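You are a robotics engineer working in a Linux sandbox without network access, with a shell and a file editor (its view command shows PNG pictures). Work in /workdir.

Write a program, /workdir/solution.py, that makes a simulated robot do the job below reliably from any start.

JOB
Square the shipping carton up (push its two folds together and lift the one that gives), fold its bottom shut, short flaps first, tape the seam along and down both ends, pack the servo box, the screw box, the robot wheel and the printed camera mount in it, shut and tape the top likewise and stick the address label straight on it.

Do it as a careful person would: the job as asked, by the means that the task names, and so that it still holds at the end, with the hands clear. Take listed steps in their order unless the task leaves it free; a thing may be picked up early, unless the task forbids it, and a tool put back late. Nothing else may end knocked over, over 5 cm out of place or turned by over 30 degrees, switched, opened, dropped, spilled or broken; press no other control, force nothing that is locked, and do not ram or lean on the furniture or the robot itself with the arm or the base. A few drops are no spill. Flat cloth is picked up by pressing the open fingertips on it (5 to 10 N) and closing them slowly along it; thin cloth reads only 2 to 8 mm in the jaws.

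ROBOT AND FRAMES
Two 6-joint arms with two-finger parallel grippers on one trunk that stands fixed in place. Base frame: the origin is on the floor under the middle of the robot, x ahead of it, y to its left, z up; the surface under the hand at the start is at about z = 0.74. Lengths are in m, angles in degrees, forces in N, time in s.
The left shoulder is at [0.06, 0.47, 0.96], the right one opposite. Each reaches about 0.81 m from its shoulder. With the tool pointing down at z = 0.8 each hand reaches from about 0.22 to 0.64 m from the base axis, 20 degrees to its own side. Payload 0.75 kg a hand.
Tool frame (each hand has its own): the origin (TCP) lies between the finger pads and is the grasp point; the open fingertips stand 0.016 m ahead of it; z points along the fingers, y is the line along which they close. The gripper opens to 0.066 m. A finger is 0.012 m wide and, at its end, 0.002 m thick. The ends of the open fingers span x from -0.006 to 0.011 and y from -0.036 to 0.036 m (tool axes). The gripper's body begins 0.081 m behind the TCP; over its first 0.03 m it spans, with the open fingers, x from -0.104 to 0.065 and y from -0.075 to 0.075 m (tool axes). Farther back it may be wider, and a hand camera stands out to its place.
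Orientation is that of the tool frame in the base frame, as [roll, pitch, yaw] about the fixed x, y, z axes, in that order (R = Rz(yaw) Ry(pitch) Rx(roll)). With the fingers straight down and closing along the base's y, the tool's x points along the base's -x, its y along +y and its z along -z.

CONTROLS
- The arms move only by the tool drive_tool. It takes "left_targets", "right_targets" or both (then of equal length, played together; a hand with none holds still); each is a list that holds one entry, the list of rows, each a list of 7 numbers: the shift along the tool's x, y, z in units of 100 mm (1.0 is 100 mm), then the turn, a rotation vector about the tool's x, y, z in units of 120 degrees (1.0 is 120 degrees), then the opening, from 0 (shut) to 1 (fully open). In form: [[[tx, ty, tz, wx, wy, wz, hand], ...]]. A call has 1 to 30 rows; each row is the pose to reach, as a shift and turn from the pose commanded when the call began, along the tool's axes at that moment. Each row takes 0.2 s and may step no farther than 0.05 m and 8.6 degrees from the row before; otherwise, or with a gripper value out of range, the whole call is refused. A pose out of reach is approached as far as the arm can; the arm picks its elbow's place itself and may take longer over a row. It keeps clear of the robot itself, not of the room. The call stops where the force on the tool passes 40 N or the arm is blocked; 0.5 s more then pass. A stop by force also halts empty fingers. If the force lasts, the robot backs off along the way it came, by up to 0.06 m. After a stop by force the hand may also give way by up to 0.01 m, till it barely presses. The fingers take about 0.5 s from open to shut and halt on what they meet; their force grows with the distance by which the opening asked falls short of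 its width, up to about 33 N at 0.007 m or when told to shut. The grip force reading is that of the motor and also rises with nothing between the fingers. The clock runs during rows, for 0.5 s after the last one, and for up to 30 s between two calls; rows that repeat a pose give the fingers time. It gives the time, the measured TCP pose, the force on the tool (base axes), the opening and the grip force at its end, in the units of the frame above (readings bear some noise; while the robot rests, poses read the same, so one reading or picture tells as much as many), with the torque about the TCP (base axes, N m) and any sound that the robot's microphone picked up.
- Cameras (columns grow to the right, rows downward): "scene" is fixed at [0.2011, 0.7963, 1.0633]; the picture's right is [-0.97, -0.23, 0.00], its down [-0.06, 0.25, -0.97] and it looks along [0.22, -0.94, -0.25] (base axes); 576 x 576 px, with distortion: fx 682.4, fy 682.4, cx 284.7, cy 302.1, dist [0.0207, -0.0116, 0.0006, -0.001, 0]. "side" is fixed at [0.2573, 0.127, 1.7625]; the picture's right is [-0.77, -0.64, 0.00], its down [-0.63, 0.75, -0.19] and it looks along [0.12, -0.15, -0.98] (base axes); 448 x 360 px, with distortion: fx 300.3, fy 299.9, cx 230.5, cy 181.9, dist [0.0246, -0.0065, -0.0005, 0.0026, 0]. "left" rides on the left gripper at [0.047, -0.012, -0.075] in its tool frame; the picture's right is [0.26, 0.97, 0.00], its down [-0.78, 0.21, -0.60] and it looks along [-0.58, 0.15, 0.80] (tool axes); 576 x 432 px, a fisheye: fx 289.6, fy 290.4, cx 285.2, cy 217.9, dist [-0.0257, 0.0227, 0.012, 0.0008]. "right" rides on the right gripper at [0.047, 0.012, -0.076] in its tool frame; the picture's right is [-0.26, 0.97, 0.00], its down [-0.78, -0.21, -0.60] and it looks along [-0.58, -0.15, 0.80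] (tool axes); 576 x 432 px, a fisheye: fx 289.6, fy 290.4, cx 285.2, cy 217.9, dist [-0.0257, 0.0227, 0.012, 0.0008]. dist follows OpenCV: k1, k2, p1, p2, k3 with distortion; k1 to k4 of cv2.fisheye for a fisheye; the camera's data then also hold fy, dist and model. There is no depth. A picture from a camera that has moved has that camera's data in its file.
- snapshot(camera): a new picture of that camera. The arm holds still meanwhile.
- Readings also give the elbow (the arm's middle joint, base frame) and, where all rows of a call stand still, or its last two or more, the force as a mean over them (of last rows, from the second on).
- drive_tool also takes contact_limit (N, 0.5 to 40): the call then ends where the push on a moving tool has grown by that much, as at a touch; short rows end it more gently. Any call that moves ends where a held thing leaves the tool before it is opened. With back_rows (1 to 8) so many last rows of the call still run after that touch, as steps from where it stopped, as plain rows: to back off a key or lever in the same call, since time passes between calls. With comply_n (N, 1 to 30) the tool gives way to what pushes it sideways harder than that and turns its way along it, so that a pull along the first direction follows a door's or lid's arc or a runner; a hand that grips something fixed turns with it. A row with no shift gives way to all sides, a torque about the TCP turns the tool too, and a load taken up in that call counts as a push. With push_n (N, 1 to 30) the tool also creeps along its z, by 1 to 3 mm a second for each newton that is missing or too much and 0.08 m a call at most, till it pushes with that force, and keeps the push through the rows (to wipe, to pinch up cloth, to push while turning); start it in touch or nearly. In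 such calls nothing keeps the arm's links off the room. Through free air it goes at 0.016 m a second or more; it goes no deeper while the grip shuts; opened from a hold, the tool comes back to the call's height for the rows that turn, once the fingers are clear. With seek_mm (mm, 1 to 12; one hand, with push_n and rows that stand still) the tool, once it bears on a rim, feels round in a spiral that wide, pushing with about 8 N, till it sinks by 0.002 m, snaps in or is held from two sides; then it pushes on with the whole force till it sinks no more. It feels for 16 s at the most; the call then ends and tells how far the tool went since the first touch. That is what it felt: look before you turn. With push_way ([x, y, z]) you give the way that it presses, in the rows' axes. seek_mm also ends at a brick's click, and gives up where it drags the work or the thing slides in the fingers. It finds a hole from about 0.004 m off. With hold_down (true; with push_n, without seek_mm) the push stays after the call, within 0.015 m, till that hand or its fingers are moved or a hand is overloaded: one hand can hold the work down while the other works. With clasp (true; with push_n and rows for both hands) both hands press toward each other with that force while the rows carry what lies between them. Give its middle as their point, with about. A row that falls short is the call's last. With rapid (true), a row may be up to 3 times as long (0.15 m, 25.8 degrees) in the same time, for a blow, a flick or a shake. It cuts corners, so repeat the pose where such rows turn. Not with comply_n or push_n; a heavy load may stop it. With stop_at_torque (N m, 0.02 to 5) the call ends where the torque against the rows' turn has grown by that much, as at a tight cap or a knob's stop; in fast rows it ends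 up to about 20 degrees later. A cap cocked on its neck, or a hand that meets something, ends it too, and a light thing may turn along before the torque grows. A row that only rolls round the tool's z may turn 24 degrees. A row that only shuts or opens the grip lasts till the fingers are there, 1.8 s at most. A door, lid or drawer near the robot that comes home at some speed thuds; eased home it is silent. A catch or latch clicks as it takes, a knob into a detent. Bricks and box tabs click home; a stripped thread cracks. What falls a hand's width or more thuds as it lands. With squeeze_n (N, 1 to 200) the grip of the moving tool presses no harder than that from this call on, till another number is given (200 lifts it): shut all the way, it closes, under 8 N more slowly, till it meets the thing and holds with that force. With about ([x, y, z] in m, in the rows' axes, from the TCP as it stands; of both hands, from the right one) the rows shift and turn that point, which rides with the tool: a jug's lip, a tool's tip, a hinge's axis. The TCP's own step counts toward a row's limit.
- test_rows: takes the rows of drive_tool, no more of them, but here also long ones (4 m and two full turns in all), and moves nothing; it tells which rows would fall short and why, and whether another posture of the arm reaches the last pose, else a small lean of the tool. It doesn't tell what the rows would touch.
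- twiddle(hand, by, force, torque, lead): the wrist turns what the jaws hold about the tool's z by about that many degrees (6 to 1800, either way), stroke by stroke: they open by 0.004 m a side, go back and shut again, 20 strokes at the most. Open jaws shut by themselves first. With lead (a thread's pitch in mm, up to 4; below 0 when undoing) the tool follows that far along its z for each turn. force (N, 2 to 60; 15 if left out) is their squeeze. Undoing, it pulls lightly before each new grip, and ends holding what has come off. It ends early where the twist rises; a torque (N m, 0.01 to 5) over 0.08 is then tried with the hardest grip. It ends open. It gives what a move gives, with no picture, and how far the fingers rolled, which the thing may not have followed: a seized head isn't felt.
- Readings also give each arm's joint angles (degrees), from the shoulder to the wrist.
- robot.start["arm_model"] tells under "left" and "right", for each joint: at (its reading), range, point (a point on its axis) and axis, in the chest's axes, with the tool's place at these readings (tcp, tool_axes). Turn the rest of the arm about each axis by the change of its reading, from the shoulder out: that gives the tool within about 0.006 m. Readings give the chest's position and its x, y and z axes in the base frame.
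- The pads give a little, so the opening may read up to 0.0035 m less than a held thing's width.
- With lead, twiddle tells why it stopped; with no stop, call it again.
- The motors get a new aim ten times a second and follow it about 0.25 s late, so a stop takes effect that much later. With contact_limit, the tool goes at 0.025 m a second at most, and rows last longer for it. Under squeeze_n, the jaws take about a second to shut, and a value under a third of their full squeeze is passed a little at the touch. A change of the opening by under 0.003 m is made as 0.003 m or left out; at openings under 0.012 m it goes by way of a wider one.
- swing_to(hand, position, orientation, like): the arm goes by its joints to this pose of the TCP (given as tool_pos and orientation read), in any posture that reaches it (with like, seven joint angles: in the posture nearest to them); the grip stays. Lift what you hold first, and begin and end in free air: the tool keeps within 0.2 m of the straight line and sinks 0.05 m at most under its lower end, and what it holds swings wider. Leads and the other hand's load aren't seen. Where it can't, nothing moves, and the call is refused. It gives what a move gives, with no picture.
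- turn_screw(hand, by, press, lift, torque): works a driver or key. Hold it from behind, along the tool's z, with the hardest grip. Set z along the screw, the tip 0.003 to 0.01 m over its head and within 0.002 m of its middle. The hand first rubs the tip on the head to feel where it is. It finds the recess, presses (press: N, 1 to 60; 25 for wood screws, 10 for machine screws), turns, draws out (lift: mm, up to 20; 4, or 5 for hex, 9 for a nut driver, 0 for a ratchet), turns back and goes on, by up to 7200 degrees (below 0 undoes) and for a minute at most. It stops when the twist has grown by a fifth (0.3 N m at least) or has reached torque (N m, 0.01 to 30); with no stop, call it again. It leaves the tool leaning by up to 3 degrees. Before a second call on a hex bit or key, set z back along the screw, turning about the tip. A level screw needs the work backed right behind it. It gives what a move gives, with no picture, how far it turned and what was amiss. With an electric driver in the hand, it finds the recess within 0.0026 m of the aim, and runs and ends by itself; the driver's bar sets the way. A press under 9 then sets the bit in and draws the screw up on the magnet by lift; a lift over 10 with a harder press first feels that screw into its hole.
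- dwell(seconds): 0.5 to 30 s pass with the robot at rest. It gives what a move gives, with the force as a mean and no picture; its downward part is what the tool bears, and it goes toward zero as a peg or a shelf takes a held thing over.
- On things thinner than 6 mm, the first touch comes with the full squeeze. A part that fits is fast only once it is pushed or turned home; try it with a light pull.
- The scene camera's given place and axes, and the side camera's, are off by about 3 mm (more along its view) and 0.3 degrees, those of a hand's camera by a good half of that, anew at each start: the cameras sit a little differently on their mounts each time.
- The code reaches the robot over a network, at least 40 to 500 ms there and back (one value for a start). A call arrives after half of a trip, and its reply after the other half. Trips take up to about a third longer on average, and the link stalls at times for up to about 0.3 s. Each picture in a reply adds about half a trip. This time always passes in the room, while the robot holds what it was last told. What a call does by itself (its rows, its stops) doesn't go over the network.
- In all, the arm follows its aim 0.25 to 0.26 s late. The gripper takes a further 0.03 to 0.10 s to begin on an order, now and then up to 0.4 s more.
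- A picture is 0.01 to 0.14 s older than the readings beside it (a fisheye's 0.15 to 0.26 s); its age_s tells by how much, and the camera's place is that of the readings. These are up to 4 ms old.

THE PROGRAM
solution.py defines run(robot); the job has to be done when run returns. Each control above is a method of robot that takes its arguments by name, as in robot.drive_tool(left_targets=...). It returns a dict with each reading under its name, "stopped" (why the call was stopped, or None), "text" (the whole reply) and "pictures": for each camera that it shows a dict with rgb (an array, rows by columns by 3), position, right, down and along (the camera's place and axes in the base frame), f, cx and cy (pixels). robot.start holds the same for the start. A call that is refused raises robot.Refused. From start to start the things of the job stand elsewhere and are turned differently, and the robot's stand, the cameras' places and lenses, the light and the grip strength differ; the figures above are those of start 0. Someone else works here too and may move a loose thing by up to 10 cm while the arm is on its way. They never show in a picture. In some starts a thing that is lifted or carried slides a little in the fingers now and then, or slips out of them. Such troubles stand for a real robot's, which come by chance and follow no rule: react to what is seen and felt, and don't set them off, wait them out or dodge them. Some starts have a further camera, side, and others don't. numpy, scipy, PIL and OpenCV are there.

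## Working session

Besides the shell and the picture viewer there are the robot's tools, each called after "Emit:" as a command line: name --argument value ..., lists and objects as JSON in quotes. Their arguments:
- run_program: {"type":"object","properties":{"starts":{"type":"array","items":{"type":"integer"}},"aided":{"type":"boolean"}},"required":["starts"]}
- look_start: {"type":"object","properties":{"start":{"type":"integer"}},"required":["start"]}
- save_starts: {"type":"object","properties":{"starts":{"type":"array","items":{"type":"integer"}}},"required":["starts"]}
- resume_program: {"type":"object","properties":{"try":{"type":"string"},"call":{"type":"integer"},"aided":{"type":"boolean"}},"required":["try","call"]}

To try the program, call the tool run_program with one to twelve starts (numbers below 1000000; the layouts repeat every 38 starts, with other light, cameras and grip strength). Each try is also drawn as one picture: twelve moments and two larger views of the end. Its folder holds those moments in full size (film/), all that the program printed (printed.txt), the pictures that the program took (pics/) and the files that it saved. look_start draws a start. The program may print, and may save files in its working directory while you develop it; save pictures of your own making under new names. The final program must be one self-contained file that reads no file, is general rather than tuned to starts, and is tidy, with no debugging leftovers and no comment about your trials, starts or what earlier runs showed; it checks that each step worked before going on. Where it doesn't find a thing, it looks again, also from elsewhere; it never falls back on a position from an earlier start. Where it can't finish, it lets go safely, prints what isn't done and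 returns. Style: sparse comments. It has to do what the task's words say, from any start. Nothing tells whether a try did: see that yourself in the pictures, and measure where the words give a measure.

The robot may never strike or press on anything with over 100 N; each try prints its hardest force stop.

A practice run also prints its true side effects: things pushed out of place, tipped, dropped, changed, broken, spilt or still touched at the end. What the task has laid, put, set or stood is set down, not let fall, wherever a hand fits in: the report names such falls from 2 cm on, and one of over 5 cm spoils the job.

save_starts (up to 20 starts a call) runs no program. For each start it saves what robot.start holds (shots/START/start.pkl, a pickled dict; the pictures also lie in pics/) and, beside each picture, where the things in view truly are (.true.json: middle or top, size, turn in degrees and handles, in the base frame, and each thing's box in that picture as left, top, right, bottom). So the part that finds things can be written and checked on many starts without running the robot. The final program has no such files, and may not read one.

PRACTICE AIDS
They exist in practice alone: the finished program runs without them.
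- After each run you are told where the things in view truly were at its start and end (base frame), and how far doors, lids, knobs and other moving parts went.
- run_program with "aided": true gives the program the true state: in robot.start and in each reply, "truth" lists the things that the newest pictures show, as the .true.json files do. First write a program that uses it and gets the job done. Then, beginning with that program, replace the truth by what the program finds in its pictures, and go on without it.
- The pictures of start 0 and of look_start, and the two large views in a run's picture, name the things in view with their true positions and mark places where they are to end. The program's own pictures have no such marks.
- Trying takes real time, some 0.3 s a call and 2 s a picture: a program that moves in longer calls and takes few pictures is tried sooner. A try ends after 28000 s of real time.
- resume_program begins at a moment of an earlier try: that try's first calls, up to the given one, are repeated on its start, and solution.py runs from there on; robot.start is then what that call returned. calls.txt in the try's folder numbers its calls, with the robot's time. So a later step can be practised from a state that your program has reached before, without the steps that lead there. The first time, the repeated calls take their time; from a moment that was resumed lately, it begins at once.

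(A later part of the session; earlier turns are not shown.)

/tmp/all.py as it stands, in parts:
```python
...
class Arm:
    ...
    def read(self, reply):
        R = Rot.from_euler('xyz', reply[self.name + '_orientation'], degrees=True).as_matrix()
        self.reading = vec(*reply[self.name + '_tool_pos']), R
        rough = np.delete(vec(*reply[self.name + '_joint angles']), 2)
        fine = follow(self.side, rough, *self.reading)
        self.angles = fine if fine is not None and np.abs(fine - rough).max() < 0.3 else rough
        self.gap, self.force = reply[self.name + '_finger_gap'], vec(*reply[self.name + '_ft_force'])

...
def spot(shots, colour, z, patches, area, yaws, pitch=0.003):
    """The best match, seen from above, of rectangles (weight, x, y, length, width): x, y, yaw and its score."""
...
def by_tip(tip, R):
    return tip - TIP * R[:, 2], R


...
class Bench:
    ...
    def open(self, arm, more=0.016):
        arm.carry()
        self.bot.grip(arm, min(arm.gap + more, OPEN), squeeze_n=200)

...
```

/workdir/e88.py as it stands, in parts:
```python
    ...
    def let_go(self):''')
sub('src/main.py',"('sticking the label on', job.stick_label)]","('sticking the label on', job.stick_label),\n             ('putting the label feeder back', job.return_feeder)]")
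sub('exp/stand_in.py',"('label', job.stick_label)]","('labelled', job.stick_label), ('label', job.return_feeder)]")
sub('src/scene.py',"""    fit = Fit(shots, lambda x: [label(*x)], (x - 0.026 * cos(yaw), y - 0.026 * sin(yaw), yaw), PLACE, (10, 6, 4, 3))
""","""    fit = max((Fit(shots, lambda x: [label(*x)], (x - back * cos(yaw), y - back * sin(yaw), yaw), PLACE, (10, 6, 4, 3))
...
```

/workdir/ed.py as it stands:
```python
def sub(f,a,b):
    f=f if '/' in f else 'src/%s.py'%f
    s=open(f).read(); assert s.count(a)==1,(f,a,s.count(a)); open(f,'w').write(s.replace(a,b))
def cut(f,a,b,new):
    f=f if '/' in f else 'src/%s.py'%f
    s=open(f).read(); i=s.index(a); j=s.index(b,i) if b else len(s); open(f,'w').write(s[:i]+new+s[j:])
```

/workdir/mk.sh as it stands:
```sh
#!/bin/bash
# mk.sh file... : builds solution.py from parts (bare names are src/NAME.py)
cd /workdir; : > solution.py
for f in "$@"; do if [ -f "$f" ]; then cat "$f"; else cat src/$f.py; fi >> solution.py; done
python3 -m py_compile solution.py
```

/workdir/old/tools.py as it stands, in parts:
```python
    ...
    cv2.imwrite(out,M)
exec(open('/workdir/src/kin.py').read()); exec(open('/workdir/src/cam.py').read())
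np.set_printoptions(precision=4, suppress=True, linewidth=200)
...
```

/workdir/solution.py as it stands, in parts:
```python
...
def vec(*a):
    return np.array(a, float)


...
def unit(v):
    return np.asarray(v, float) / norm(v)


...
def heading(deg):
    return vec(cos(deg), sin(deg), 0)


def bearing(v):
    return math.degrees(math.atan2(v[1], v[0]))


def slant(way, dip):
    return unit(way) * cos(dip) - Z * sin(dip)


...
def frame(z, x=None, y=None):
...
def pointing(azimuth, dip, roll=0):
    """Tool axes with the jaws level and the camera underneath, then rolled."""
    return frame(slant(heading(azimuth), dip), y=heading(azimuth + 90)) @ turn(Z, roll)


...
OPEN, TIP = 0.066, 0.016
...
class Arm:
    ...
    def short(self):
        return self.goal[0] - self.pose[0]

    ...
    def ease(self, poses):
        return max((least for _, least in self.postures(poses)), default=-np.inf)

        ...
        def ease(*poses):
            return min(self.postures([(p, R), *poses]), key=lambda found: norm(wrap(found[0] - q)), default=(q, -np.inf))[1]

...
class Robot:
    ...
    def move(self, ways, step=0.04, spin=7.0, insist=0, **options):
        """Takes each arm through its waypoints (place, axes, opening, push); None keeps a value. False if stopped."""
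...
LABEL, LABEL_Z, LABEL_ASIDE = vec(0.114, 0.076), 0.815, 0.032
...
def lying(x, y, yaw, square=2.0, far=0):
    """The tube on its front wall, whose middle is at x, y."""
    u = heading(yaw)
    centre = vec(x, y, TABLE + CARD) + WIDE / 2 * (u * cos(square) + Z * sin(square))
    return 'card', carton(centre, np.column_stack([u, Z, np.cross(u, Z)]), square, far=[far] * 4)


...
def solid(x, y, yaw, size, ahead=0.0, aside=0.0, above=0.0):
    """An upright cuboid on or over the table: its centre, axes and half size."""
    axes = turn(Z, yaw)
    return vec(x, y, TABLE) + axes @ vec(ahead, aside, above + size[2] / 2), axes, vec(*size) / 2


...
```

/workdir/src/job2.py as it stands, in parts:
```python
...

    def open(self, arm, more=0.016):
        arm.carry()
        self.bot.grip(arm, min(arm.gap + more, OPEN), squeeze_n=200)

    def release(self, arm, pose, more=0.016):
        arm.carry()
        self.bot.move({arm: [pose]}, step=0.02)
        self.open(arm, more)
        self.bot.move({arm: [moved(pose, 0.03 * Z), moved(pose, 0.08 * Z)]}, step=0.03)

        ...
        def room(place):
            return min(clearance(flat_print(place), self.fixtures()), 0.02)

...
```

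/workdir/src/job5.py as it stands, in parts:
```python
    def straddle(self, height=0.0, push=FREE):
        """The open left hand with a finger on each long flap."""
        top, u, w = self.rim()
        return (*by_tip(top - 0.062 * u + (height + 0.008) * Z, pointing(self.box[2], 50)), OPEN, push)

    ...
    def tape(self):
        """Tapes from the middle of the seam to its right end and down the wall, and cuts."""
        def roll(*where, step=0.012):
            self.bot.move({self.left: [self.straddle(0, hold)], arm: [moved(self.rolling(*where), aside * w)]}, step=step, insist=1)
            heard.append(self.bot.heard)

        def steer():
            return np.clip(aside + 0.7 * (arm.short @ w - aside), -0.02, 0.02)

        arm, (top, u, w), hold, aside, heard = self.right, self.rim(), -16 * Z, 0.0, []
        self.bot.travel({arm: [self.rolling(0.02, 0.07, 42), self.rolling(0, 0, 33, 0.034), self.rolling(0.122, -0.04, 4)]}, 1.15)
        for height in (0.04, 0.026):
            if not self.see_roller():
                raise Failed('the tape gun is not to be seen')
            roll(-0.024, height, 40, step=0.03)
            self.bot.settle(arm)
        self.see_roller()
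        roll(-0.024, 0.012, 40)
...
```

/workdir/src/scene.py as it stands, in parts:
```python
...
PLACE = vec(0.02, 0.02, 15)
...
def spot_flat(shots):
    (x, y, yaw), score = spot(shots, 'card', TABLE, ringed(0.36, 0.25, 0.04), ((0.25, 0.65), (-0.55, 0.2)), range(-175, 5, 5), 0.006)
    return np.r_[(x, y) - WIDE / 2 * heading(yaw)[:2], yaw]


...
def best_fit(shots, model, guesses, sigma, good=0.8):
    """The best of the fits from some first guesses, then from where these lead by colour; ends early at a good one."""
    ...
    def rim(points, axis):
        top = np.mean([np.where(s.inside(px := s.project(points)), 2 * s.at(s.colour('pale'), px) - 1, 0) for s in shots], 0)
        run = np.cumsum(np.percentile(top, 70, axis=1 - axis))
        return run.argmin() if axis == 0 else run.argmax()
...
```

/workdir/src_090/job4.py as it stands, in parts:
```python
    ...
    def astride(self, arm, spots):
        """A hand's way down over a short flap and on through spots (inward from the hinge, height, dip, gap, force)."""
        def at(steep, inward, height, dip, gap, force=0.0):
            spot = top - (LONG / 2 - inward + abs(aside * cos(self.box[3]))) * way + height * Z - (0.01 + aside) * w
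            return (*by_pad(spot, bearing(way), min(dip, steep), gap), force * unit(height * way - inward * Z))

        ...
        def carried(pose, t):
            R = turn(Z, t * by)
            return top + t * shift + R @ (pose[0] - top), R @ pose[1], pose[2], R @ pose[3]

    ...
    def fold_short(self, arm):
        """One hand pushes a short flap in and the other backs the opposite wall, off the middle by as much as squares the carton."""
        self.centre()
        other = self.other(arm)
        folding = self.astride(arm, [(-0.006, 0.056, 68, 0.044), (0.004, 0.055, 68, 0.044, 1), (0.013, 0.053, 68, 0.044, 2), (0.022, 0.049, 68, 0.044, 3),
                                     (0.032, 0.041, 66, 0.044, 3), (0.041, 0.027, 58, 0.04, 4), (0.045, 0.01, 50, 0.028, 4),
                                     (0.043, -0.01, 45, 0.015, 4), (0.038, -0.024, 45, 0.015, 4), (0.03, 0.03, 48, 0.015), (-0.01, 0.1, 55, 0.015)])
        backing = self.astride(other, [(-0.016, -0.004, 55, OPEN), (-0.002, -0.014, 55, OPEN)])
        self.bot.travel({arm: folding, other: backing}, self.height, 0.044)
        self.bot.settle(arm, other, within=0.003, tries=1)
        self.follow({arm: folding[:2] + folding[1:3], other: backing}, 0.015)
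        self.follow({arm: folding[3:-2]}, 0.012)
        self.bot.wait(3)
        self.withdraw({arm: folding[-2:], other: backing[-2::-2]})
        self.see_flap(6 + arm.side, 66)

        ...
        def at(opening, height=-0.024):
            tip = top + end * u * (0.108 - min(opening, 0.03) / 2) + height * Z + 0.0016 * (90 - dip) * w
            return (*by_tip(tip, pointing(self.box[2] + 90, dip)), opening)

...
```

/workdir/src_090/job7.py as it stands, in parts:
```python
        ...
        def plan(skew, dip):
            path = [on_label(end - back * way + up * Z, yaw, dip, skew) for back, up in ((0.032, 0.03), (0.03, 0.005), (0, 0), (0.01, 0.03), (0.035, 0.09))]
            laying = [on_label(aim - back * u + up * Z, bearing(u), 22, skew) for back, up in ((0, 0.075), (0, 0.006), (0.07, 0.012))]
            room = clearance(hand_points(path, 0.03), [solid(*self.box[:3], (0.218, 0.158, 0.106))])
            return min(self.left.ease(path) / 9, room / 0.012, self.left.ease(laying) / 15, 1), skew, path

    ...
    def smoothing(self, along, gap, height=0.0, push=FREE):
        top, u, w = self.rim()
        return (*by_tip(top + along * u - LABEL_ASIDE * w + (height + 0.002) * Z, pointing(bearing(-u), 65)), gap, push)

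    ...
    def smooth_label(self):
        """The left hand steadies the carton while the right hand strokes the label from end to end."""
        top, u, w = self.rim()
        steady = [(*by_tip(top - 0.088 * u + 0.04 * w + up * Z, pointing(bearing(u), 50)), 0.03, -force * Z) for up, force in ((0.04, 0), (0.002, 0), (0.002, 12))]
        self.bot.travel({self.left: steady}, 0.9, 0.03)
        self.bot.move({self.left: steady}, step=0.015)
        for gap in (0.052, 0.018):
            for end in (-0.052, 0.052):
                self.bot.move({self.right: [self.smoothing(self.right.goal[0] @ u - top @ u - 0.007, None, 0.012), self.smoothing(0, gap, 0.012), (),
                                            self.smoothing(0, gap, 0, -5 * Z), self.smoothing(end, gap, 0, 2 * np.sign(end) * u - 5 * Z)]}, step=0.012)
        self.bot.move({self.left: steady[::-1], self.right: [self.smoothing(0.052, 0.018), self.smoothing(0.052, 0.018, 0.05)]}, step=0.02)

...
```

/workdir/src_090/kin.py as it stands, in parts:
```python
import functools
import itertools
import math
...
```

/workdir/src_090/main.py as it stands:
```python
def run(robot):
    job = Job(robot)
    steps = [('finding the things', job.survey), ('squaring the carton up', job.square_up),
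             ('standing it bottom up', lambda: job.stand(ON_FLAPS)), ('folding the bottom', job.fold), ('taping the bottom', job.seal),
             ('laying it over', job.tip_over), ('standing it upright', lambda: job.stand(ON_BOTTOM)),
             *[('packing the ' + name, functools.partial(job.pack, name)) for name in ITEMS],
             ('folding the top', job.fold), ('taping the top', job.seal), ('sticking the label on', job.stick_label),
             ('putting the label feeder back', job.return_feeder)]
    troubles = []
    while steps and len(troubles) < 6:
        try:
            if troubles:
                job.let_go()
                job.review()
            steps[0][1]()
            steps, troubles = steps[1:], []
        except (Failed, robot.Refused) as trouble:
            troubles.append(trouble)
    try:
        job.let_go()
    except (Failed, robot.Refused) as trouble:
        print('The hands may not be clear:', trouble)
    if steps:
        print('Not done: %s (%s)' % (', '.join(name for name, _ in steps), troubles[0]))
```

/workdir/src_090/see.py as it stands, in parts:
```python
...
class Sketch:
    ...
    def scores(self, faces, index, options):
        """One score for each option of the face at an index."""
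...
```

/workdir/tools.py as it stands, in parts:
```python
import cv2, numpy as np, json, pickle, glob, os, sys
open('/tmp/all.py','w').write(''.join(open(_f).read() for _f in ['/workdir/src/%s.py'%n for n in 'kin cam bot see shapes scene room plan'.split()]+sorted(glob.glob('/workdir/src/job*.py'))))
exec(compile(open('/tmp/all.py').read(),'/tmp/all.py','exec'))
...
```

```bash
cd /workdir && cp -r src src_091 && python3 - <<'E'
from ed import *
import re
sub('src/scene.py',"(x, y, yaw), score = spot(shots, 'card'","(x, y, yaw), _ = spot(shots, 'card'")
sub('src/job5.py',"""        top, u, w = self.rim()
        return (*by_tip(top - 0.062""","""        top, u, _ = self.rim()
        return (*by_tip(top - 0.062""")
sub('src/job5.py',"arm, (top, u, w), hold, aside, heard =","arm, (_, u, w), hold, aside, heard =")
import glob
for f in glob.glob('src/job*.py'):
    s=open(f).read()
    s=s.replace('self.open(','self.loosen(').replace('def open(self','def loosen(self')
    open(f,'w').write(s)
sub('src/kin.py','import functools\n','"""Erects a flat shipping carton, tapes its bottom, packs four items, tapes its top and labels it."""\nimport functools\n')
sub('src/main.py',"        except (Failed, robot.Refused) as trouble:\n            troubles","        except Exception as trouble:\n            troubles")
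sub('src/main.py',"    except (Failed, robot.Refused) as trouble:\n        print","    except Exception as trouble:\n        print")
E
grep -n "\.open\b\|'open'" src/dbg.py src/main_dev.py exp/stand_in.py; ./mk.sh kin cam bot see shapes scene room plan src/job*.py main && awk 'length>145{print FILENAME": "FNR": "$0}' src/{kin,cam,bot,see,shapes,scene,room,plan,job?,main}.py; cat src/main_dev.py | head -80
```

```text
src/see.py: 133:             scores.append(0.3 * self.card[ids >= 0].sum() + sum(step[np.diff(ids, axis=axis) != 0].sum() for axis, step in enumerate(self.steps)))
src/scene.py: 128:         points = middle + vec(-0.046, -0.038, -0.014, -0.008, 0.008, 0.014, 0.038, 0.046)[:, None, None] * across + np.linspace(-0.006, 0.006, 5)[:, None] * along
src/job1.py: 77:         return [solid(0, 0, 0, (0.36, 1.4, 0.1)), solid(*self.label, (0.122, 0.122, 0.078), 0.026), solid(*self.label, (*LABEL, 0.028), above=0.05),
src/job2.py: 155:         steps = (-0.018, 0.08, 0), (-0.018, 0, 0), (0, 0, 6), (abs(by) / 2, 0, 19), (abs(by), 0, 19), (abs(by) - 0.015, 0, 0), (abs(by) - 0.015, 0.08, 0)
src/job2.py: 198:                 grade, grasp, target, arm, name = max(plans, key=lambda plan: min(plan[0], 0.3) + plan[0] / 100 + plan[3].side / 20 * (plan[0] > 0))
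src/job2.py: 245:             way = list(itertools.takewhile(lambda place: room(place) > min(0.008, room(self.flat) - 0.002), (self.flat + part * t for t in shares)))
src/job3.py: 23:             fit = tube = best_fit(shots, lambda *x: lying(*x, 90 * self.taped), [np.r_[place, k] for place in places for k in squares], np.r_[PLACE, 15])
src/job4.py: 32:         ways = {arm: self.astride(arm, [(-0.018, -0.008, 55, OPEN), (-0.003, -0.016, 55, OPEN), (-0.003, -0.016, 55, OPEN, -4)]) for arm in self.arms}
src/job4.py: 33:         paths = {arm: way + [carried(way[-1], t) for t in (0.3, 0.6, 0.85, 1)] + [carried(pose, 1) for pose in way[-2::-1]] for arm, way in ways.items()}
src/job4.py: 44:         folding = self.astride(arm, [(-0.006, 0.056, 68, 0.044), (0.004, 0.055, 68, 0.044, 1), (0.013, 0.053, 68, 0.044, 2), (0.022, 0.049, 68, 0.044, 3),
src/job4.py: 46:                                      (0.043, -0.01, 45, 0.015, 4), (0.038, -0.024, 45, 0.015, 4), (0.03, 0.03, 48, 0.015), (-0.01, 0.1, 55, 0.015)])
src/job4.py: 79:         return (*by_tip(finger - 0.033 * heading(azimuth + 90), pointing(azimuth, 50 - 5 * arm.side)), OPEN, force * unit(height * way - inward * Z))
src/job4.py: 85:             return max(([self.at_long(hand, skew, *spot) for spot in spots] for skew in (0, 8, 16, 24, 32, 40)), key=lambda poses: min(hand.ease(poses), 8))
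src/job4.py: 115:                 arc = ((5, 0.055, 0), (-8, 0.055, -0.15), (-22, 0.054, -0.25), (-36, 0.052, -0.33), (-48, 0.05, -0.36), (-57 - more, 0.048, -0.36))
src/job5.py: 167:         for out, lean, force in ((0.008, 51, 0), (0.002, 52, 4), (0, 53, 6), (0, 56, 6), (-0.003, 52, 8), (-0.003, 48, 8), (-0.005, 55, 9), (-0.005, 60, 9)):
src/job6.py: 6:             for out, up, t in [(0.021, 0.06, 0), (0.021, 0.016, 0)] + [(0.003, 0, t) for t in np.linspace(0, 1, 7)] + [(0.025, 0, 1), (0.025, 0.06, 1)]:
src/job6.py: 69:                 if not self.bot.move({arm: [at(arm, spot, roll, 8)] for arm in self.arms}, step=0.01) or max(arm.short[2] for arm in self.arms) < -0.011:
src/job6.py: 74:         self.bot.move({arm: [at(arm, end, -4), at(arm, end, -4, 0, 0.022), (), at(arm, end + 0.06 * Z, 0, 0, 0.027)] for arm in self.arms}, step=0.015)
src/job7.py: 5:             path = [on_label(end - back * way + up * Z, yaw, dip, skew) for back, up in ((0.032, 0.03), (0.03, 0.005), (0, 0), (0.01, 0.03), (0.035, 0.09))]
src/job7.py: 71:         self.bot.move({left: [at(0.01, 0.011, 25, 0.014)] * 3 + [at(0.06, 0.011, 25, 0.014), at(0.09, 0.08, 35, OPEN)]}, step=0.01, insist=2, squeeze_n=200)
src/job7.py: 77:         steady = [(*by_tip(top - 0.088 * u + 0.04 * w + up * Z, pointing(bearing(u), 50)), 0.03, -force * Z) for up, force in ((0.04, 0), (0.002, 0), (0.002, 12))]
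src/job7.py: 82:                 self.bot.move({self.right: [self.smoothing(self.right.goal[0] @ u - top @ u - 0.007, None, 0.012), self.smoothing(0, gap, 0.012), (),
src/job7.py: 83:                                             self.smoothing(0, gap, 0, -5 * Z), self.smoothing(end, gap, 0, 2 * np.sign(end) * u - 5 * Z)]}, step=0.012)


def _wrap(cls, name, after=None):
    old = getattr(cls, name)
    def new(self, *a, **k):
        r = old(self, *a, **k)
        say(name, *(after(self, r, *a) if after else ()))
        return r
    setattr(cls, name, new)


_best_fit = best_fit
def best_fit(*a, **k):
    f = _best_fit(*a, **k)
    say('fit', iv(f.x * np.r_[1000, 1000, np.ones(len(f.x) - 2)]), 'share %.2f' % f.share, *state())
    return f


_move = Robot.move
def _moved(self, ways, *a, **k):
    r = _move(self, ways, *a, **k)
    self.moved = list(ways)
    if self.heard.strip() and not self.loud: say('~', self.heard.strip()[7:], gun_state(JOB).split('ro')[-1])
    if getattr(self, 'loud', False) and not k.get('spin') == 8: hands('')
    return r
Robot.move = _moved


def stages(job, todo, ck=None):
    import traceback
    if ck: restore(job, '/workdir/runs/%s/ck_%s.pkl' % ck)
    for name, step in todo:
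        for k in range(TRIES):
            try:
                if k: job.let_go(); job.review()
                step()
                mark(job, name)
                break
            except Exception as e:
                say('FAILED', repr(e), *[l.strip()[20:] for l in traceback.format_exc().split('\n') if 'line' in l][-4:] * (not isinstance(e, Failed) or 'reach [' in repr(e) or 'way of' in repr(e) or 'slipped' in repr(e)))
                if k == 0: mark(job, 'failed_' + name)
                if k + 1 == TRIES or not isinstance(e, Failed): return print('FAILED', repr(e))
    job.let_go()


TRIES = 6


def true_rim(job):
    top, u, w = job.rim(); c = truth().get('shipping carton')
    if not c: return top, u, w
    u = heading(c['yaw']) * np.sign(heading(c['yaw']) @ u); w = np.cross(Z, u); f = np.array(c['centre'])
    return f + w * 0.0769 * np.sign((top - f) @ w) + TALL / 2 * Z, u, w


def gun_state(job):
    from scipy.optimize import least_squares
    g = truth().get('red tape gun')
    if not g or not job.right.weight: return ''
    p, R = job.right.pose
    c, h, H = np.array(g['centre']), np.array(g['handles'][0]), np.column_stack([Z, Y, -X])
    def held(x):
        G = R @ turn(Y, x[2]) @ turn(X, x[3]) @ H
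        return p - G @ (GUN_GRIP + vec(x[0], 0, x[1])) + R[:, 1] * x[4], G
    def res(x):
        o, G = held(x)
        return np.r_[(o - c) / 0.001, (o + G @ vec(-0.094, -0.018, 0) - h) / 0.001, x / vec(0.02, 0.02, 20, 20, 0.003)]
    G = held(least_squares(res, np.zeros(5), x_scale=[0.01, 0.01, 5, 5, 0.01]).x)[1]
    ro = c + G @ vec(0.141, -0.05, 0); top, u, w = true_rim(job); B = np.column_stack([u, w, Z]); g = B.T @ G
    return 'n %s/%s ro %s phi %.0f/%.0f' % (iv(R.T @ (ro - p) * 1000), iv(job.right.nose * 1000), iv((ro - top - 0.003 * Z) @ B * 1000), math.degrees(math.atan2(-g[2, 0], -g[0, 0])), math.degrees(math.asin(g[2, 2])))


_hands = hands
def hands(tag=''):
    _hands(tag + ' ' + (gun_state(JOB) if 'JOB' in globals() else ''))
_jinit = Job.__init__
def _jstart(self, robot):
    _jinit(self, robot)
    global JOB
    JOB = self
```

```bash
cd /workdir && cat > wrap.py <<'E'
import ast, io, sys, tokenize
LIM = 132
def wrap_file(f, cls):
    for _ in range(200):
        s = open(f).read(); lines = s.split('\n')
        pre = 'class A:\n' if cls else ''
        toks = list(tokenize.generate_tokens(io.StringIO(pre + s).readline)); off = 1 + bool(pre)
        stack, cands, prev = [], {}, None
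        for t in toks:
            r = t.start[0] - off
            if stack and prev is not None and prev.end[0] == t.start[0] and len(lines[r]) > LIM and t.type not in (tokenize.NL, tokenize.COMMENT):
                kind = 0 if t.string in ('for',) else 1 if t.string == 'if' and False else 1 if prev.string == ',' and t.string not in ')]' else 2 if t.string in ('or', 'and', '+') and prev.string not in '(,[' else None
                if kind is not None:
                    ind = stack[-1][1]
                    if t.start[1] - 1 <= LIM and ind + len(lines[r]) - t.start[1] <= LIM and t.start[1] > ind + 12 and not stack[-1][2]:
                        cands.setdefault(r, []).append((len(stack) + 0.3 * kind + (1.5 if len(lines[r]) - t.start[1] < 22 else 0) - t.start[1] / 400, t.start[1], ind))
            if t.type == tokenize.OP and t.string in '([{': stack.append([t.string, t.end[1], False])
            elif t.type == tokenize.OP and t.string in ')]}': stack.pop()
            elif stack and t.string in ('for', 'lambda'): stack[-1][2] = True
            elif stack and t.string in ('in', ':'): stack[-1][2] = False
            prev = t
        if not cands: break
        r = min(cands); _, c, ind = min(cands[r])
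        lines[r:r + 1] = [lines[r][:c].rstrip(), ' ' * ind + lines[r][c:]]
        open(f, 'w').write('\n'.join(lines))
for n in 'kin cam bot see shapes scene room plan job1 job2 job3 job4 job5 job6 job7 main'.split():
    wrap_file('src/%s.py' % n, n in ('job2', 'job4', 'job5', 'job6', 'job7'))
E
cp solution.py /tmp/before.py && cp -r src /tmp/src_before && python3 wrap.py && ./mk.sh kin cam bot see shapes scene room plan src/job*.py main && python3 -c "
import ast;print(ast.dump(ast.parse(open('solution.py').read()))==ast.dump(ast.parse(open('/tmp/before.py').read())))"; diff /tmp/before.py solution.py | grep '^>' | cut -c3- | head -150; awk 'length>132' solution.py | wc -l
```

```text
True
                    [*map(float, R0.T @ (p - p0) * 10), *map(float, np.degrees(rotvec(R0.T @ R)) / 120),
                     float(np.clip(gap / OPEN, 0, 1))]
            scores.append(0.3 * self.card[ids >= 0].sum()
                          + sum(step[np.diff(ids, axis=axis) != 0].sum() for axis, step in enumerate(self.steps)))
    worths = [((2 * shot.colour(model(x)[0]) - 1) * (1 - (0 if shot.fingers is None else shot.fingers)))[::4, ::4]
              for shot in shots]
    return 'tape', np.concatenate([block(centre + axes @ REEL, axes @ turn(Z, k), (0.103, 0.028, 0.048))
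                                   for k in range(0, 180, 30)])
    first = Fit(shots[right], lambda x: things(x, [right], 1), np.r_[spot_flat(shots[right]), 0 * FAULTS],
                np.r_[PLACE * 2, FAULTS], rough)
    second = Fit(shots[left], lambda x: things(x, [left], 3), np.r_[places, 0 * FAULTS],
                 np.r_[PLACE / 2, PLACE * 2, PLACE * 2, FAULTS], rough)
    best = max((Fit(shots, lambda x: [item(name, *x)], guess, PLACE, (10, 6, 4, 3)) for guess in guesses),
               key=lambda fit: fit.share)
    (x, y, way), _ = spot(shots, 'red', GUN_Z + 0.01, ringed(0.11, 0.024, 0.02), ((0.15, 0.72), (-0.85, 0.2)),
                          range(0, 180, 6), 0.004)
    stretches = [(top + k * way, way, Z) for k in (0.01, 0.03, 0.05, 0.07, 0.09)] + [(top + 0.1085 * way - k * Z, Z, way)
                                                                                     for k in (0.02, 0.04)]
        points = middle + vec(-0.046, -0.038, -0.014, -0.008, 0.008, 0.014, 0.038,
                              0.046)[:, None, None] * across + np.linspace(-0.006, 0.006, 5)[:, None] * along
    tip = vec(place[0], place[1],
              TABLE + 0.001) + heading(place[2]) * (LONG / 2 - 0.003 - LONG * cos(raised)) + Z * LONG * sin(raised)
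    return max((stand_path(start, end, depth, *grip)
                for grip in ((-0.04, 50), (-0.055, 50), (-0.055, 42), (-0.055, 57), (-0.06, 35))),
            paths = {arm: [posed(x, y, max(z, self.height + 0.01), *way)]
                     for arm, (x, y, z, *way) in zip(arms or self.arms, station)}
        return [solid(0, 0, 0, (0.36, 1.4, 0.1)), solid(*self.label, (0.122, 0.122, 0.078), 0.026),
                solid(*self.label, (*LABEL, 0.028), above=0.05),
        if any(clearance(footprint(*(place + (self.site - place) * t), 0.22, 0.252 - 0.07 * t),
                         solids) < 0.012 * slack for t in (0.3, 0.6)):
                        return (skew, dip) if self.left.ease(standing_up(self.left, place, self.site,
                                                                         ON_FLAPS)) > 7 * slack else None
        places = [vec(x, y, yaw) for x in np.arange(0.3, 0.47, 0.015) for y in np.arange(-0.27, 0.03, 0.015)
                  for yaw in range(-115, -59, 5)]
            if clearance(np.array([(spot + end) / 2, end]),
                         solids) < 0.03 or end[0] < self.front + 0.04 or end[1] > self.end - 0.04:
            gain = 0.1 * self.handy(name, there) + 0.05 * self.graspable(self.right, name, there,
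                                                                         solids) - norm(end[:2] - self.dock)
            before, found = self.label, find_label(self.watch(vec(*self.label[:2], LABEL_Z), [self.left], wide),
                                                   around(self.label, 0.16))
        path = max(([(*by_tip(wall + k * way + up * Z,
                              frame(slant(heading(bearing(way) + skew), dip), y=np.cross(Z, way))), OPEN, force * way)
                     for k, up, force in steps] for dip in (60, 70, 50) for skew in (0, 25, -25)),
                   key=lambda path: min(arm.ease(path), 14))
                grade, grasp, target, arm, name = max(plans, key=lambda plan: min(plan[0], 0.3) + plan[0] / 100
                                                      + plan[3].side / 20 * (plan[0] > 0))
                spots.append((0.2 * norm(p[:2] - self.items[name][:2])
                              + max(0, far - 0.52, left - 0.52) - min(*rooms, 0.04), *p[:2]))
            return next((path for path in paths if self.grade(arm, [moved(path[0], 0.06 * Z)] + path[::3], OPEN,
                                                              self.fixtures()) > 0.7), None)
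        way = max(([self.flat + change * (t, t, t ** lead) for t in shares] for lead in (1, 2, 0.5)),
                  key=lambda way: min(map(room, way[2:])))
            way = list(itertools.takewhile(lambda place: room(place) > min(0.008, room(self.flat) - 0.002),
                                           (self.flat + part * t for t in shares)))
            fit = tube = best_fit(shots, lambda *x: lying(*x, 90 * self.taped),
                                  [np.r_[place, k] for place in places for k in squares], np.r_[PLACE, 15])
            self.bot.move({left: [(*low, None, 0.5 * force * u)],
                           right: [(*moved(far_fold(place, square), lift), None, -force * u)]},
        self.bot.move({left: [moved(starts[left], -0.005 * Z)],
                       right: [moved(starts[right], -0.0117 * Z * (not first))]}, step=0.007)
            self.bot.move({left: [(*pose, None, 2 * brace) for pose in rising[::-1] + [moved(low, 0.004 * Z)]]}, step=0.015,
                          insist=2)
        ways = {arm: self.astride(arm, [(-0.018, -0.008, 55, OPEN), (-0.003, -0.016, 55, OPEN), (-0.003, -0.016, 55, OPEN, -4)])
                for arm in self.arms}
        paths = {arm: way + [carried(way[-1], t) for t in (0.3, 0.6, 0.85, 1)] + [carried(pose, 1) for pose in way[-2::-1]]
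                 for arm, way in ways.items()}
        folding = self.astride(arm, [(-0.006, 0.056, 68, 0.044), (0.004, 0.055, 68, 0.044, 1), (0.013, 0.053, 68, 0.044, 2),
                                     (0.022, 0.049, 68, 0.044, 3),
                                     (0.043, -0.01, 45, 0.015, 4), (0.038, -0.024, 45, 0.015, 4), (0.03, 0.03, 48, 0.015),
                                     (-0.01, 0.1, 55, 0.015)])
        finger = top - (0.08 - inward) * way + (height + 0.004) * Z + np.interp(inward, (0.005, 0.025),
                                                                                (0.026, 0.004)) * u * arm.side
        return (*by_tip(finger - 0.033 * heading(azimuth + 90), pointing(azimuth, 50 - 5 * arm.side)), OPEN,
                force * unit(height * way - inward * Z))
            return max(([self.at_long(hand, skew, *spot) for spot in spots] for skew in (0, 8, 16, 24, 32, 40)),
                       key=lambda poses: min(hand.ease(poses), 8))
        arc = ((-25, 0.054, 0), (-10, 0.052, 0.1), (5, 0.052, 0.15), (18, 0.052, 0.22), (30, 0.05, 0.33),
               (42, 0.048, 0.42), (55, 0.045, 0.44),
                       [(-0.018, 0), (-0.015, -0.018),
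                        (-0.004, -0.018)] if flaps[self.other(arm)] > 30 else [(-0.01, 0.042), (0.003, 0.028)])
                arc = ((5, 0.055, 0), (-8, 0.055, -0.15), (-22, 0.054, -0.25), (-36, 0.052, -0.33), (-48, 0.05, -0.36),
                       (-57 - more, 0.048, -0.36))
                self.bend_long(arm, {hand: 0.02 + 0.075 * sin(flap) for hand, flap in flaps.items()}, arc,
                               [(-0.02, 0.05), (-0.01, 0.11)],
        self.bot.move({arm: [self.straddle(0.03, -4 * Z), self.straddle(0.01, -12 * Z), self.straddle(0, -16 * Z)]}, step=0.01,
                      insist=2)
        arcs = ([(p, pointing(place[2] + skew, dip, 180 * (axes[2, 2] < 0))) for p in spots] for skew in (0, 16, -16)
                for dip in (75, 90, 105))
        for out, lean, force in ((0.008, 51, 0), (0.002, 52, 4), (0, 53, 6), (0, 56, 6), (-0.003, 52, 8), (-0.003, 48, 8),
                                 (-0.005, 55, 9), (-0.005, 60, 9)):
                tip = top + t * shift + turn(Z, yaw) @ (np.sign(heading(corner)) * (0.1085, 0.0785,
                                                                                    0)) + (out - 0.033) * heading(away)
        arc = [(edge + reach * (sin(a) * w + cos(a) * Z), roll)
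               for a, roll in ((6, 17), (16, 15), (26, 9), (36, 3), (44, -2), (50, -4))]
        self.bot.travel({arm: [at(arm, corner + 0.04 * Z, -20, 0, 0.02)]
                         + [at(arm, *spot) for spot in [(corner, -20), hanging] + arc]
                if not self.bot.move({arm: [at(arm, spot, roll, 8)] for arm in self.arms},
                                     step=0.01) or max(arm.short[2] for arm in self.arms) < -0.011:
        self.bot.move({arm: [at(arm, end, -4), at(arm, end, -4, 0, 0.022), (), at(arm, end + 0.06 * Z, 0, 0, 0.027)]
                       for arm in self.arms}, step=0.015)
        spots = [np.r_[self.dock + (dx, dy), yaw] for dy in (0, -0.015, 0.015) for dx in (0, 0.03, 0.06, -0.012)
                 for yaw in range(0, 360, 30)]
            path = [on_label(end - back * way + up * Z, yaw, dip, skew)
                    for back, up in ((0.032, 0.03), (0.03, 0.005), (0, 0), (0.01, 0.03), (0.035, 0.09))]
            laying = [on_label(aim - back * u + up * Z, bearing(u), 22, skew)
                      for back, up in ((0, 0.075), (0, 0.006), (0.07, 0.012))]
        return max((plan(skew, dip) for skew in (0, -8, 8, -15, 15, -22, -30, 30, -38) for dip in (20, 27, 34)),
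                   key=lambda plan: plan[0])
            fit = max((Fit(shots, lambda x: [held_label(*x)], guess + (0, 0, k, 0), (0.012, 0.012, 10, 0.005),
                           (24, 16, 10, 6, 4, 3)[skip:])
        self.bot.move({left: [at(0.01, 0.011, 25, 0.014)] * 3 + [at(0.06, 0.011, 25, 0.014), at(0.09, 0.08, 35, OPEN)]}, step=0.01,
                      insist=2, squeeze_n=200)
        steady = [(*by_tip(top - 0.088 * u + 0.04 * w + up * Z, pointing(bearing(u), 50)), 0.03, -force * Z)
                  for up, force in ((0.04, 0), (0.002, 0), (0.002, 12))]
                self.bot.move({self.right: [self.smoothing(self.right.goal[0] @ u - top @ u - 0.007, None, 0.012),
                                            self.smoothing(0, gap, 0.012), (),
                                            self.smoothing(0, gap, 0, -5 * Z),
                                            self.smoothing(end, gap, 0, 2 * np.sign(end) * u - 5 * Z)]}, step=0.012)
        self.bot.move({self.left: steady[::-1],
                       self.right: [self.smoothing(0.052, 0.018), self.smoothing(0.052, 0.018, 0.05)]}, step=0.02)
                fit = Fit(shots, lambda x: [label(*x, top[2] + 0.002)], np.r_[(top - LABEL_ASIDE * w)[:2], bearing(u)],
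                          PLACE, (20, 12, 6, 4, 3))
             ('standing it bottom up', lambda: job.stand(ON_FLAPS)), ('folding the bottom', job.fold),
             ('taping the bottom', job.seal),
4
```

```bash
cd /workdir && cp /tmp/src_before/*.py src/ && python3 - <<'E'
from ed import *
sub('src/see.py',"""            scores.append(0.3 * self.card[ids >= 0].sum() + sum(step[np.diff(ids, axis=axis) != 0].sum() for axis, step in enumerate(self.steps)))
""","""            edges = sum(step[np.diff(ids, axis=axis) != 0].sum() for axis, step in enumerate(self.steps))
            scores.append(0.3 * self.card[ids >= 0].sum() + edges)
""")
sub('src/scene.py',"""    stretches = [(top + k * way, way, Z) for k in (0.01, 0.03, 0.05, 0.07, 0.09)] + [(top + 0.1085 * way - k * Z, Z, way) for k in (0.02, 0.04)]
    contrasts = []
""","""    stretches = [(top + k * way, way, Z) for k in (0.01, 0.03, 0.05, 0.07, 0.09)]
    stretches += [(top + 0.1085 * way - k * Z, Z, way) for k in (0.02, 0.04)]
    lanes, contrasts = vec(-0.046, -0.038, -0.014, -0.008, 0.008, 0.014, 0.038, 0.046), []
""")
sub('src/scene.py',"middle + vec(-0.046, -0.038, -0.014, -0.008, 0.008, 0.014, 0.038, 0.046)[:, None, None]","middle + lanes[:, None, None]")
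sub('src/job1.py',"""        return [solid(0, 0, 0, (0.36, 1.4, 0.1)), solid(*self.label, (0.122, 0.122, 0.078), 0.026), solid(*self.label, (*LABEL, 0.028), above=0.05),
""","""        \"\"\"The robot's stand, the feeder with its label and the tape gun.\"\"\"
        return [solid(0, 0, 0, (0.36, 1.4, 0.1)),
                solid(*self.label, (0.122, 0.122, 0.078), 0.026), solid(*self.label, (*LABEL, 0.028), above=0.05),
""")
sub('src/job2.py',"""        steps = (-0.018, 0.08, 0), (-0.018, 0, 0), (0, 0, 6), (abs(by) / 2, 0, 19), (abs(by), 0, 19), (abs(by) - 0.015, 0, 0), (abs(by) - 0.015, 0.08, 0)
        path = max(([(*by_tip(wall + k * way + up * Z, frame(slant(heading(bearing(way) + skew), dip), y=np.cross(Z, way))), OPEN, force * way)
                     for k, up, force in steps] for dip in (60, 70, 50) for skew in (0, 25, -25)), key=lambda path: min(arm.ease(path), 14))
""","""        steps = ((-0.018, 0.08, 0), (-0.018, 0, 0), (0, 0, 6), (abs(by) / 2, 0, 19), (abs(by), 0, 19),
                 (abs(by) - 0.015, 0, 0), (abs(by) - 0.015, 0.08, 0))
        leans = (frame(slant(heading(bearing(way) + skew), dip), y=np.cross(Z, way)) for dip in (60, 70, 50) for skew in (0, 25, -25))
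        path = max(([(*by_tip(wall + k * way + up * Z, R), OPEN, force * way) for k, up, force in steps] for R in leans),
                   key=lambda path: min(arm.ease(path), 14))
""")
sub('src/job2.py',"""max(plans, key=lambda plan: min(plan[0], 0.3) + plan[0] / 100 + plan[3].side / 20 * (plan[0] > 0))""","""max(
                    plans, key=lambda plan: min(plan[0], 0.3) + plan[0] / 100 + plan[3].side / 20 * (plan[0] > 0))""")
sub('src/job2.py',"""            way = list(itertools.takewhile(lambda place: room(place) > min(0.008, room(self.flat) - 0.002), (self.flat + part * t for t in shares)))
""","""            places = (self.flat + part * t for t in shares)
            way = list(itertools.takewhile(lambda place: room(place) > min(0.008, room(self.flat) - 0.002), places))
""")
sub('src/job3.py',"""            fit = tube = best_fit(shots, lambda *x: lying(*x, 90 * self.taped), [np.r_[place, k] for place in places for k in squares], np.r_[PLACE, 15])
""","""            guesses = [np.r_[place, square] for place in places for square in squares]
            fit = tube = best_fit(shots, lambda *x: lying(*x, 90 * self.taped), guesses, np.r_[PLACE, 15])
""")
sub('src/job4.py',"""        ways = {arm: self.astride(arm, [(-0.018, -0.008, 55, OPEN), (-0.003, -0.016, 55, OPEN), (-0.003, -0.016, 55, OPEN, -4)]) for arm in self.arms}
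        paths = {arm: way + [carried(way[-1], t) for t in (0.3, 0.6, 0.85, 1)] + [carried(pose, 1) for pose in way[-2::-1]] for arm, way in ways.items()}
""","""        spots = [(-0.018, -0.008, 55, OPEN), (-0.003, -0.016, 55, OPEN), (-0.003, -0.016, 55, OPEN, -4)]
        ways = {arm: self.astride(arm, spots) for arm in self.arms}
        paths = {arm: way + [carried(way[-1], t) for t in (0.3, 0.6, 0.85, 1)] + [carried(pose, 1) for pose in way[-2::-1]]
                 for arm, way in ways.items()}
""")
cut('src/job4.py',"        folding = self.astride(arm, [(-0.006","        backing = self.astride(other","""        folding = self.astride(arm, [
            (-0.006, 0.056, 68, 0.044), (0.004, 0.055, 68, 0.044, 1), (0.013, 0.053, 68, 0.044, 2), (0.022, 0.049, 68, 0.044, 3),
            (0.032, 0.041, 66, 0.044, 3), (0.041, 0.027, 58, 0.04, 4), (0.045, 0.01, 50, 0.028, 4), (0.043, -0.01, 45, 0.015, 4),
            (0.038, -0.024, 45, 0.015, 4), (0.03, 0.03, 48, 0.015), (-0.01, 0.1, 55, 0.015)])
""")
sub('src/job4.py',"folding[:2] + folding[1:3]","folding[:2] + folding[1:3]")
sub('src/job4.py',"""        return (*by_tip(finger - 0.033 * heading(azimuth + 90), pointing(azimuth, 50 - 5 * arm.side)), OPEN, force * unit(height * way - inward * Z))
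""","""        pose = by_tip(finger - 0.033 * heading(azimuth + 90), pointing(azimuth, 50 - 5 * arm.side))
        return (*pose, OPEN, force * unit(height * way - inward * Z))
""")
sub('src/job4.py',"""(0, 8, 16, 24, 32, 40)), key=lambda poses: min(hand.ease(poses), 8))""","""(0, 8, 16, 24, 32, 40)),
                       key=lambda poses: min(hand.ease(poses), 8))""")
sub('src/job4.py',"""(-36, 0.052, -0.33), (-48, 0.05, -0.36), (-57""","""(-36, 0.052, -0.33), (-48, 0.05, -0.36),
                       (-57""")
sub('src/job5.py',"""(0, 56, 6), (-0.003, 52, 8)""","""(0, 56, 6),
                                 (-0.003, 52, 8)""")
sub('src/job6.py',"""            for out, up, t in [(0.021, 0.06, 0), (0.021, 0.016, 0)] + [(0.003, 0, t) for t in np.linspace(0, 1, 7)] + [(0.025, 0, 1), (0.025, 0.06, 1)]:
""","""            turning = [(0.003, 0, t) for t in np.linspace(0, 1, 7)]
            for out, up, t in [(0.021, 0.06, 0), (0.021, 0.016, 0), *turning, (0.025, 0, 1), (0.025, 0.06, 1)]:
""")
sub('src/job6.py',"""                if not self.bot.move({arm: [at(arm, spot, roll, 8)] for arm in self.arms}, step=0.01) or max(arm.short[2] for arm in self.arms) < -0.011:
""","""                went = self.bot.move({arm: [at(arm, spot, roll, 8)] for arm in self.arms}, step=0.01)
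                if not went or max(arm.short[2] for arm in self.arms) < -0.011:
""")
sub('src/job6.py',"""at(arm, end + 0.06 * Z, 0, 0, 0.027)] for arm in self.arms}""","""at(arm, end + 0.06 * Z, 0, 0, 0.027)]
                       for arm in self.arms}""")
sub('src/job7.py',"""yaw, dip, skew) for back, up in ((0.032""","""yaw, dip, skew)
                    for back, up in ((0.032""")
sub('src/job7.py',"""at(0.09, 0.08, 35, OPEN)]}, step=0.01""","""at(0.09, 0.08, 35, OPEN)]},
                      step=0.01""")
sub('src/job7.py',"""0.03, -force * Z) for up, force in""","""0.03, -force * Z)
                  for up, force in""")
cut('src/job7.py',"        for gap in (0.052, 0.018):","        self.bot.move({self.left: steady[::-1]","""        for gap, end in itertools.product((0.052, 0.018), (-0.052, 0.052)):
            lifted = self.smoothing((self.right.goal[0] - top) @ u - 0.007, None, 0.012)
            self.bot.move({self.right: [lifted, self.smoothing(0, gap, 0.012), (), self.smoothing(0, gap, 0, -5 * Z),
                                        self.smoothing(end, gap, 0, 2 * np.sign(end) * u - 5 * Z)]}, step=0.012)
""")
E
./mk.sh kin cam bot see shapes scene room plan src/job*.py main && diff /tmp/before.py solution.py | grep '^>' | cut -c3- ; awk 'length>144' solution.py | wc -l; cat ed.py
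```

```text
            edges = sum(step[np.diff(ids, axis=axis) != 0].sum() for axis, step in enumerate(self.steps))
            scores.append(0.3 * self.card[ids >= 0].sum() + edges)
    stretches = [(top + k * way, way, Z) for k in (0.01, 0.03, 0.05, 0.07, 0.09)]
    stretches += [(top + 0.1085 * way - k * Z, Z, way) for k in (0.02, 0.04)]
    lanes, contrasts = vec(-0.046, -0.038, -0.014, -0.008, 0.008, 0.014, 0.038, 0.046), []
        points = middle + lanes[:, None, None] * across + np.linspace(-0.006, 0.006, 5)[:, None] * along
        """The robot's stand, the feeder with its label and the tape gun."""
        return [solid(0, 0, 0, (0.36, 1.4, 0.1)),
                solid(*self.label, (0.122, 0.122, 0.078), 0.026), solid(*self.label, (*LABEL, 0.028), above=0.05),
        steps = ((-0.018, 0.08, 0), (-0.018, 0, 0), (0, 0, 6), (abs(by) / 2, 0, 19), (abs(by), 0, 19),
                 (abs(by) - 0.015, 0, 0), (abs(by) - 0.015, 0.08, 0))
        leans = (frame(slant(heading(bearing(way) + skew), dip), y=np.cross(Z, way)) for dip in (60, 70, 50) for skew in (0, 25, -25))
        path = max(([(*by_tip(wall + k * way + up * Z, R), OPEN, force * way) for k, up, force in steps] for R in leans),
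                   key=lambda path: min(arm.ease(path), 14))
                grade, grasp, target, arm, name = max(
                    plans, key=lambda plan: min(plan[0], 0.3) + plan[0] / 100 + plan[3].side / 20 * (plan[0] > 0))
            places = (self.flat + part * t for t in shares)
            way = list(itertools.takewhile(lambda place: room(place) > min(0.008, room(self.flat) - 0.002), places))
            guesses = [np.r_[place, square] for place in places for square in squares]
            fit = tube = best_fit(shots, lambda *x: lying(*x, 90 * self.taped), guesses, np.r_[PLACE, 15])
        spots = [(-0.018, -0.008, 55, OPEN), (-0.003, -0.016, 55, OPEN), (-0.003, -0.016, 55, OPEN, -4)]
        ways = {arm: self.astride(arm, spots) for arm in self.arms}
        paths = {arm: way + [carried(way[-1], t) for t in (0.3, 0.6, 0.85, 1)] + [carried(pose, 1) for pose in way[-2::-1]]
                 for arm, way in ways.items()}
        folding = self.astride(arm, [
            (-0.006, 0.056, 68, 0.044), (0.004, 0.055, 68, 0.044, 1), (0.013, 0.053, 68, 0.044, 2), (0.022, 0.049, 68, 0.044, 3),
            (0.032, 0.041, 66, 0.044, 3), (0.041, 0.027, 58, 0.04, 4), (0.045, 0.01, 50, 0.028, 4), (0.043, -0.01, 45, 0.015, 4),
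            (0.038, -0.024, 45, 0.015, 4), (0.03, 0.03, 48, 0.015), (-0.01, 0.1, 55, 0.015)])
        pose = by_tip(finger - 0.033 * heading(azimuth + 90), pointing(azimuth, 50 - 5 * arm.side))
        return (*pose, OPEN, force * unit(height * way - inward * Z))
            return max(([self.at_long(hand, skew, *spot) for spot in spots] for skew in (0, 8, 16, 24, 32, 40)),
                       key=lambda poses: min(hand.ease(poses), 8))
                arc = ((5, 0.055, 0), (-8, 0.055, -0.15), (-22, 0.054, -0.25), (-36, 0.052, -0.33), (-48, 0.05, -0.36),
                       (-57 - more, 0.048, -0.36))
        for out, lean, force in ((0.008, 51, 0), (0.002, 52, 4), (0, 53, 6), (0, 56, 6),
                                 (-0.003, 52, 8), (-0.003, 48, 8), (-0.005, 55, 9), (-0.005, 60, 9)):
            turning = [(0.003, 0, t) for t in np.linspace(0, 1, 7)]
            for out, up, t in [(0.021, 0.06, 0), (0.021, 0.016, 0), *turning, (0.025, 0, 1), (0.025, 0.06, 1)]:
                went = self.bot.move({arm: [at(arm, spot, roll, 8)] for arm in self.arms}, step=0.01)
                if not went or max(arm.short[2] for arm in self.arms) < -0.011:
        self.bot.move({arm: [at(arm, end, -4), at(arm, end, -4, 0, 0.022), (), at(arm, end + 0.06 * Z, 0, 0, 0.027)]
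                       for arm in self.arms}, step=0.015)
            path = [on_label(end - back * way + up * Z, yaw, dip, skew)
                    for back, up in ((0.032, 0.03), (0.03, 0.005), (0, 0), (0.01, 0.03), (0.035, 0.09))]
        self.bot.move({left: [at(0.01, 0.011, 25, 0.014)] * 3 + [at(0.06, 0.011, 25, 0.014), at(0.09, 0.08, 35, OPEN)]},
                      step=0.01, insist=2, squeeze_n=200)
        steady = [(*by_tip(top - 0.088 * u + 0.04 * w + up * Z, pointing(bearing(u), 50)), 0.03, -force * Z)
                  for up, force in ((0.04, 0), (0.002, 0), (0.002, 12))]
        for gap, end in itertools.product((0.052, 0.018), (-0.052, 0.052)):
            lifted = self.smoothing((self.right.goal[0] - top) @ u - 0.007, None, 0.012)
            self.bot.move({self.right: [lifted, self.smoothing(0, gap, 0.012), (), self.smoothing(0, gap, 0, -5 * Z),
                                        self.smoothing(end, gap, 0, 2 * np.sign(end) * u - 5 * Z)]}, step=0.012)
1
def sub(f,a,b):
    f=f if '/' in f else 'src/%s.py'%f
    s=open(f).read(); assert s.count(a)==1,(f,a,s.count(a)); open(f,'w').write(s.replace(a,b))
def cut(f,a,b,new):
    f=f if '/' in f else 'src/%s.py'%f
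    s=open(f).read(); i=s.index(a); j=s.index(b,i) if b else len(s); open(f,'w').write(s[:i]+new+s[j:])
```

```bash
cd /workdir && cp -r src src_092 && cp solution.py sol_092.py && python3 -c "import solution; print(solution.run)"
```

```text
<function run at 0x7f571aa88f40>
```

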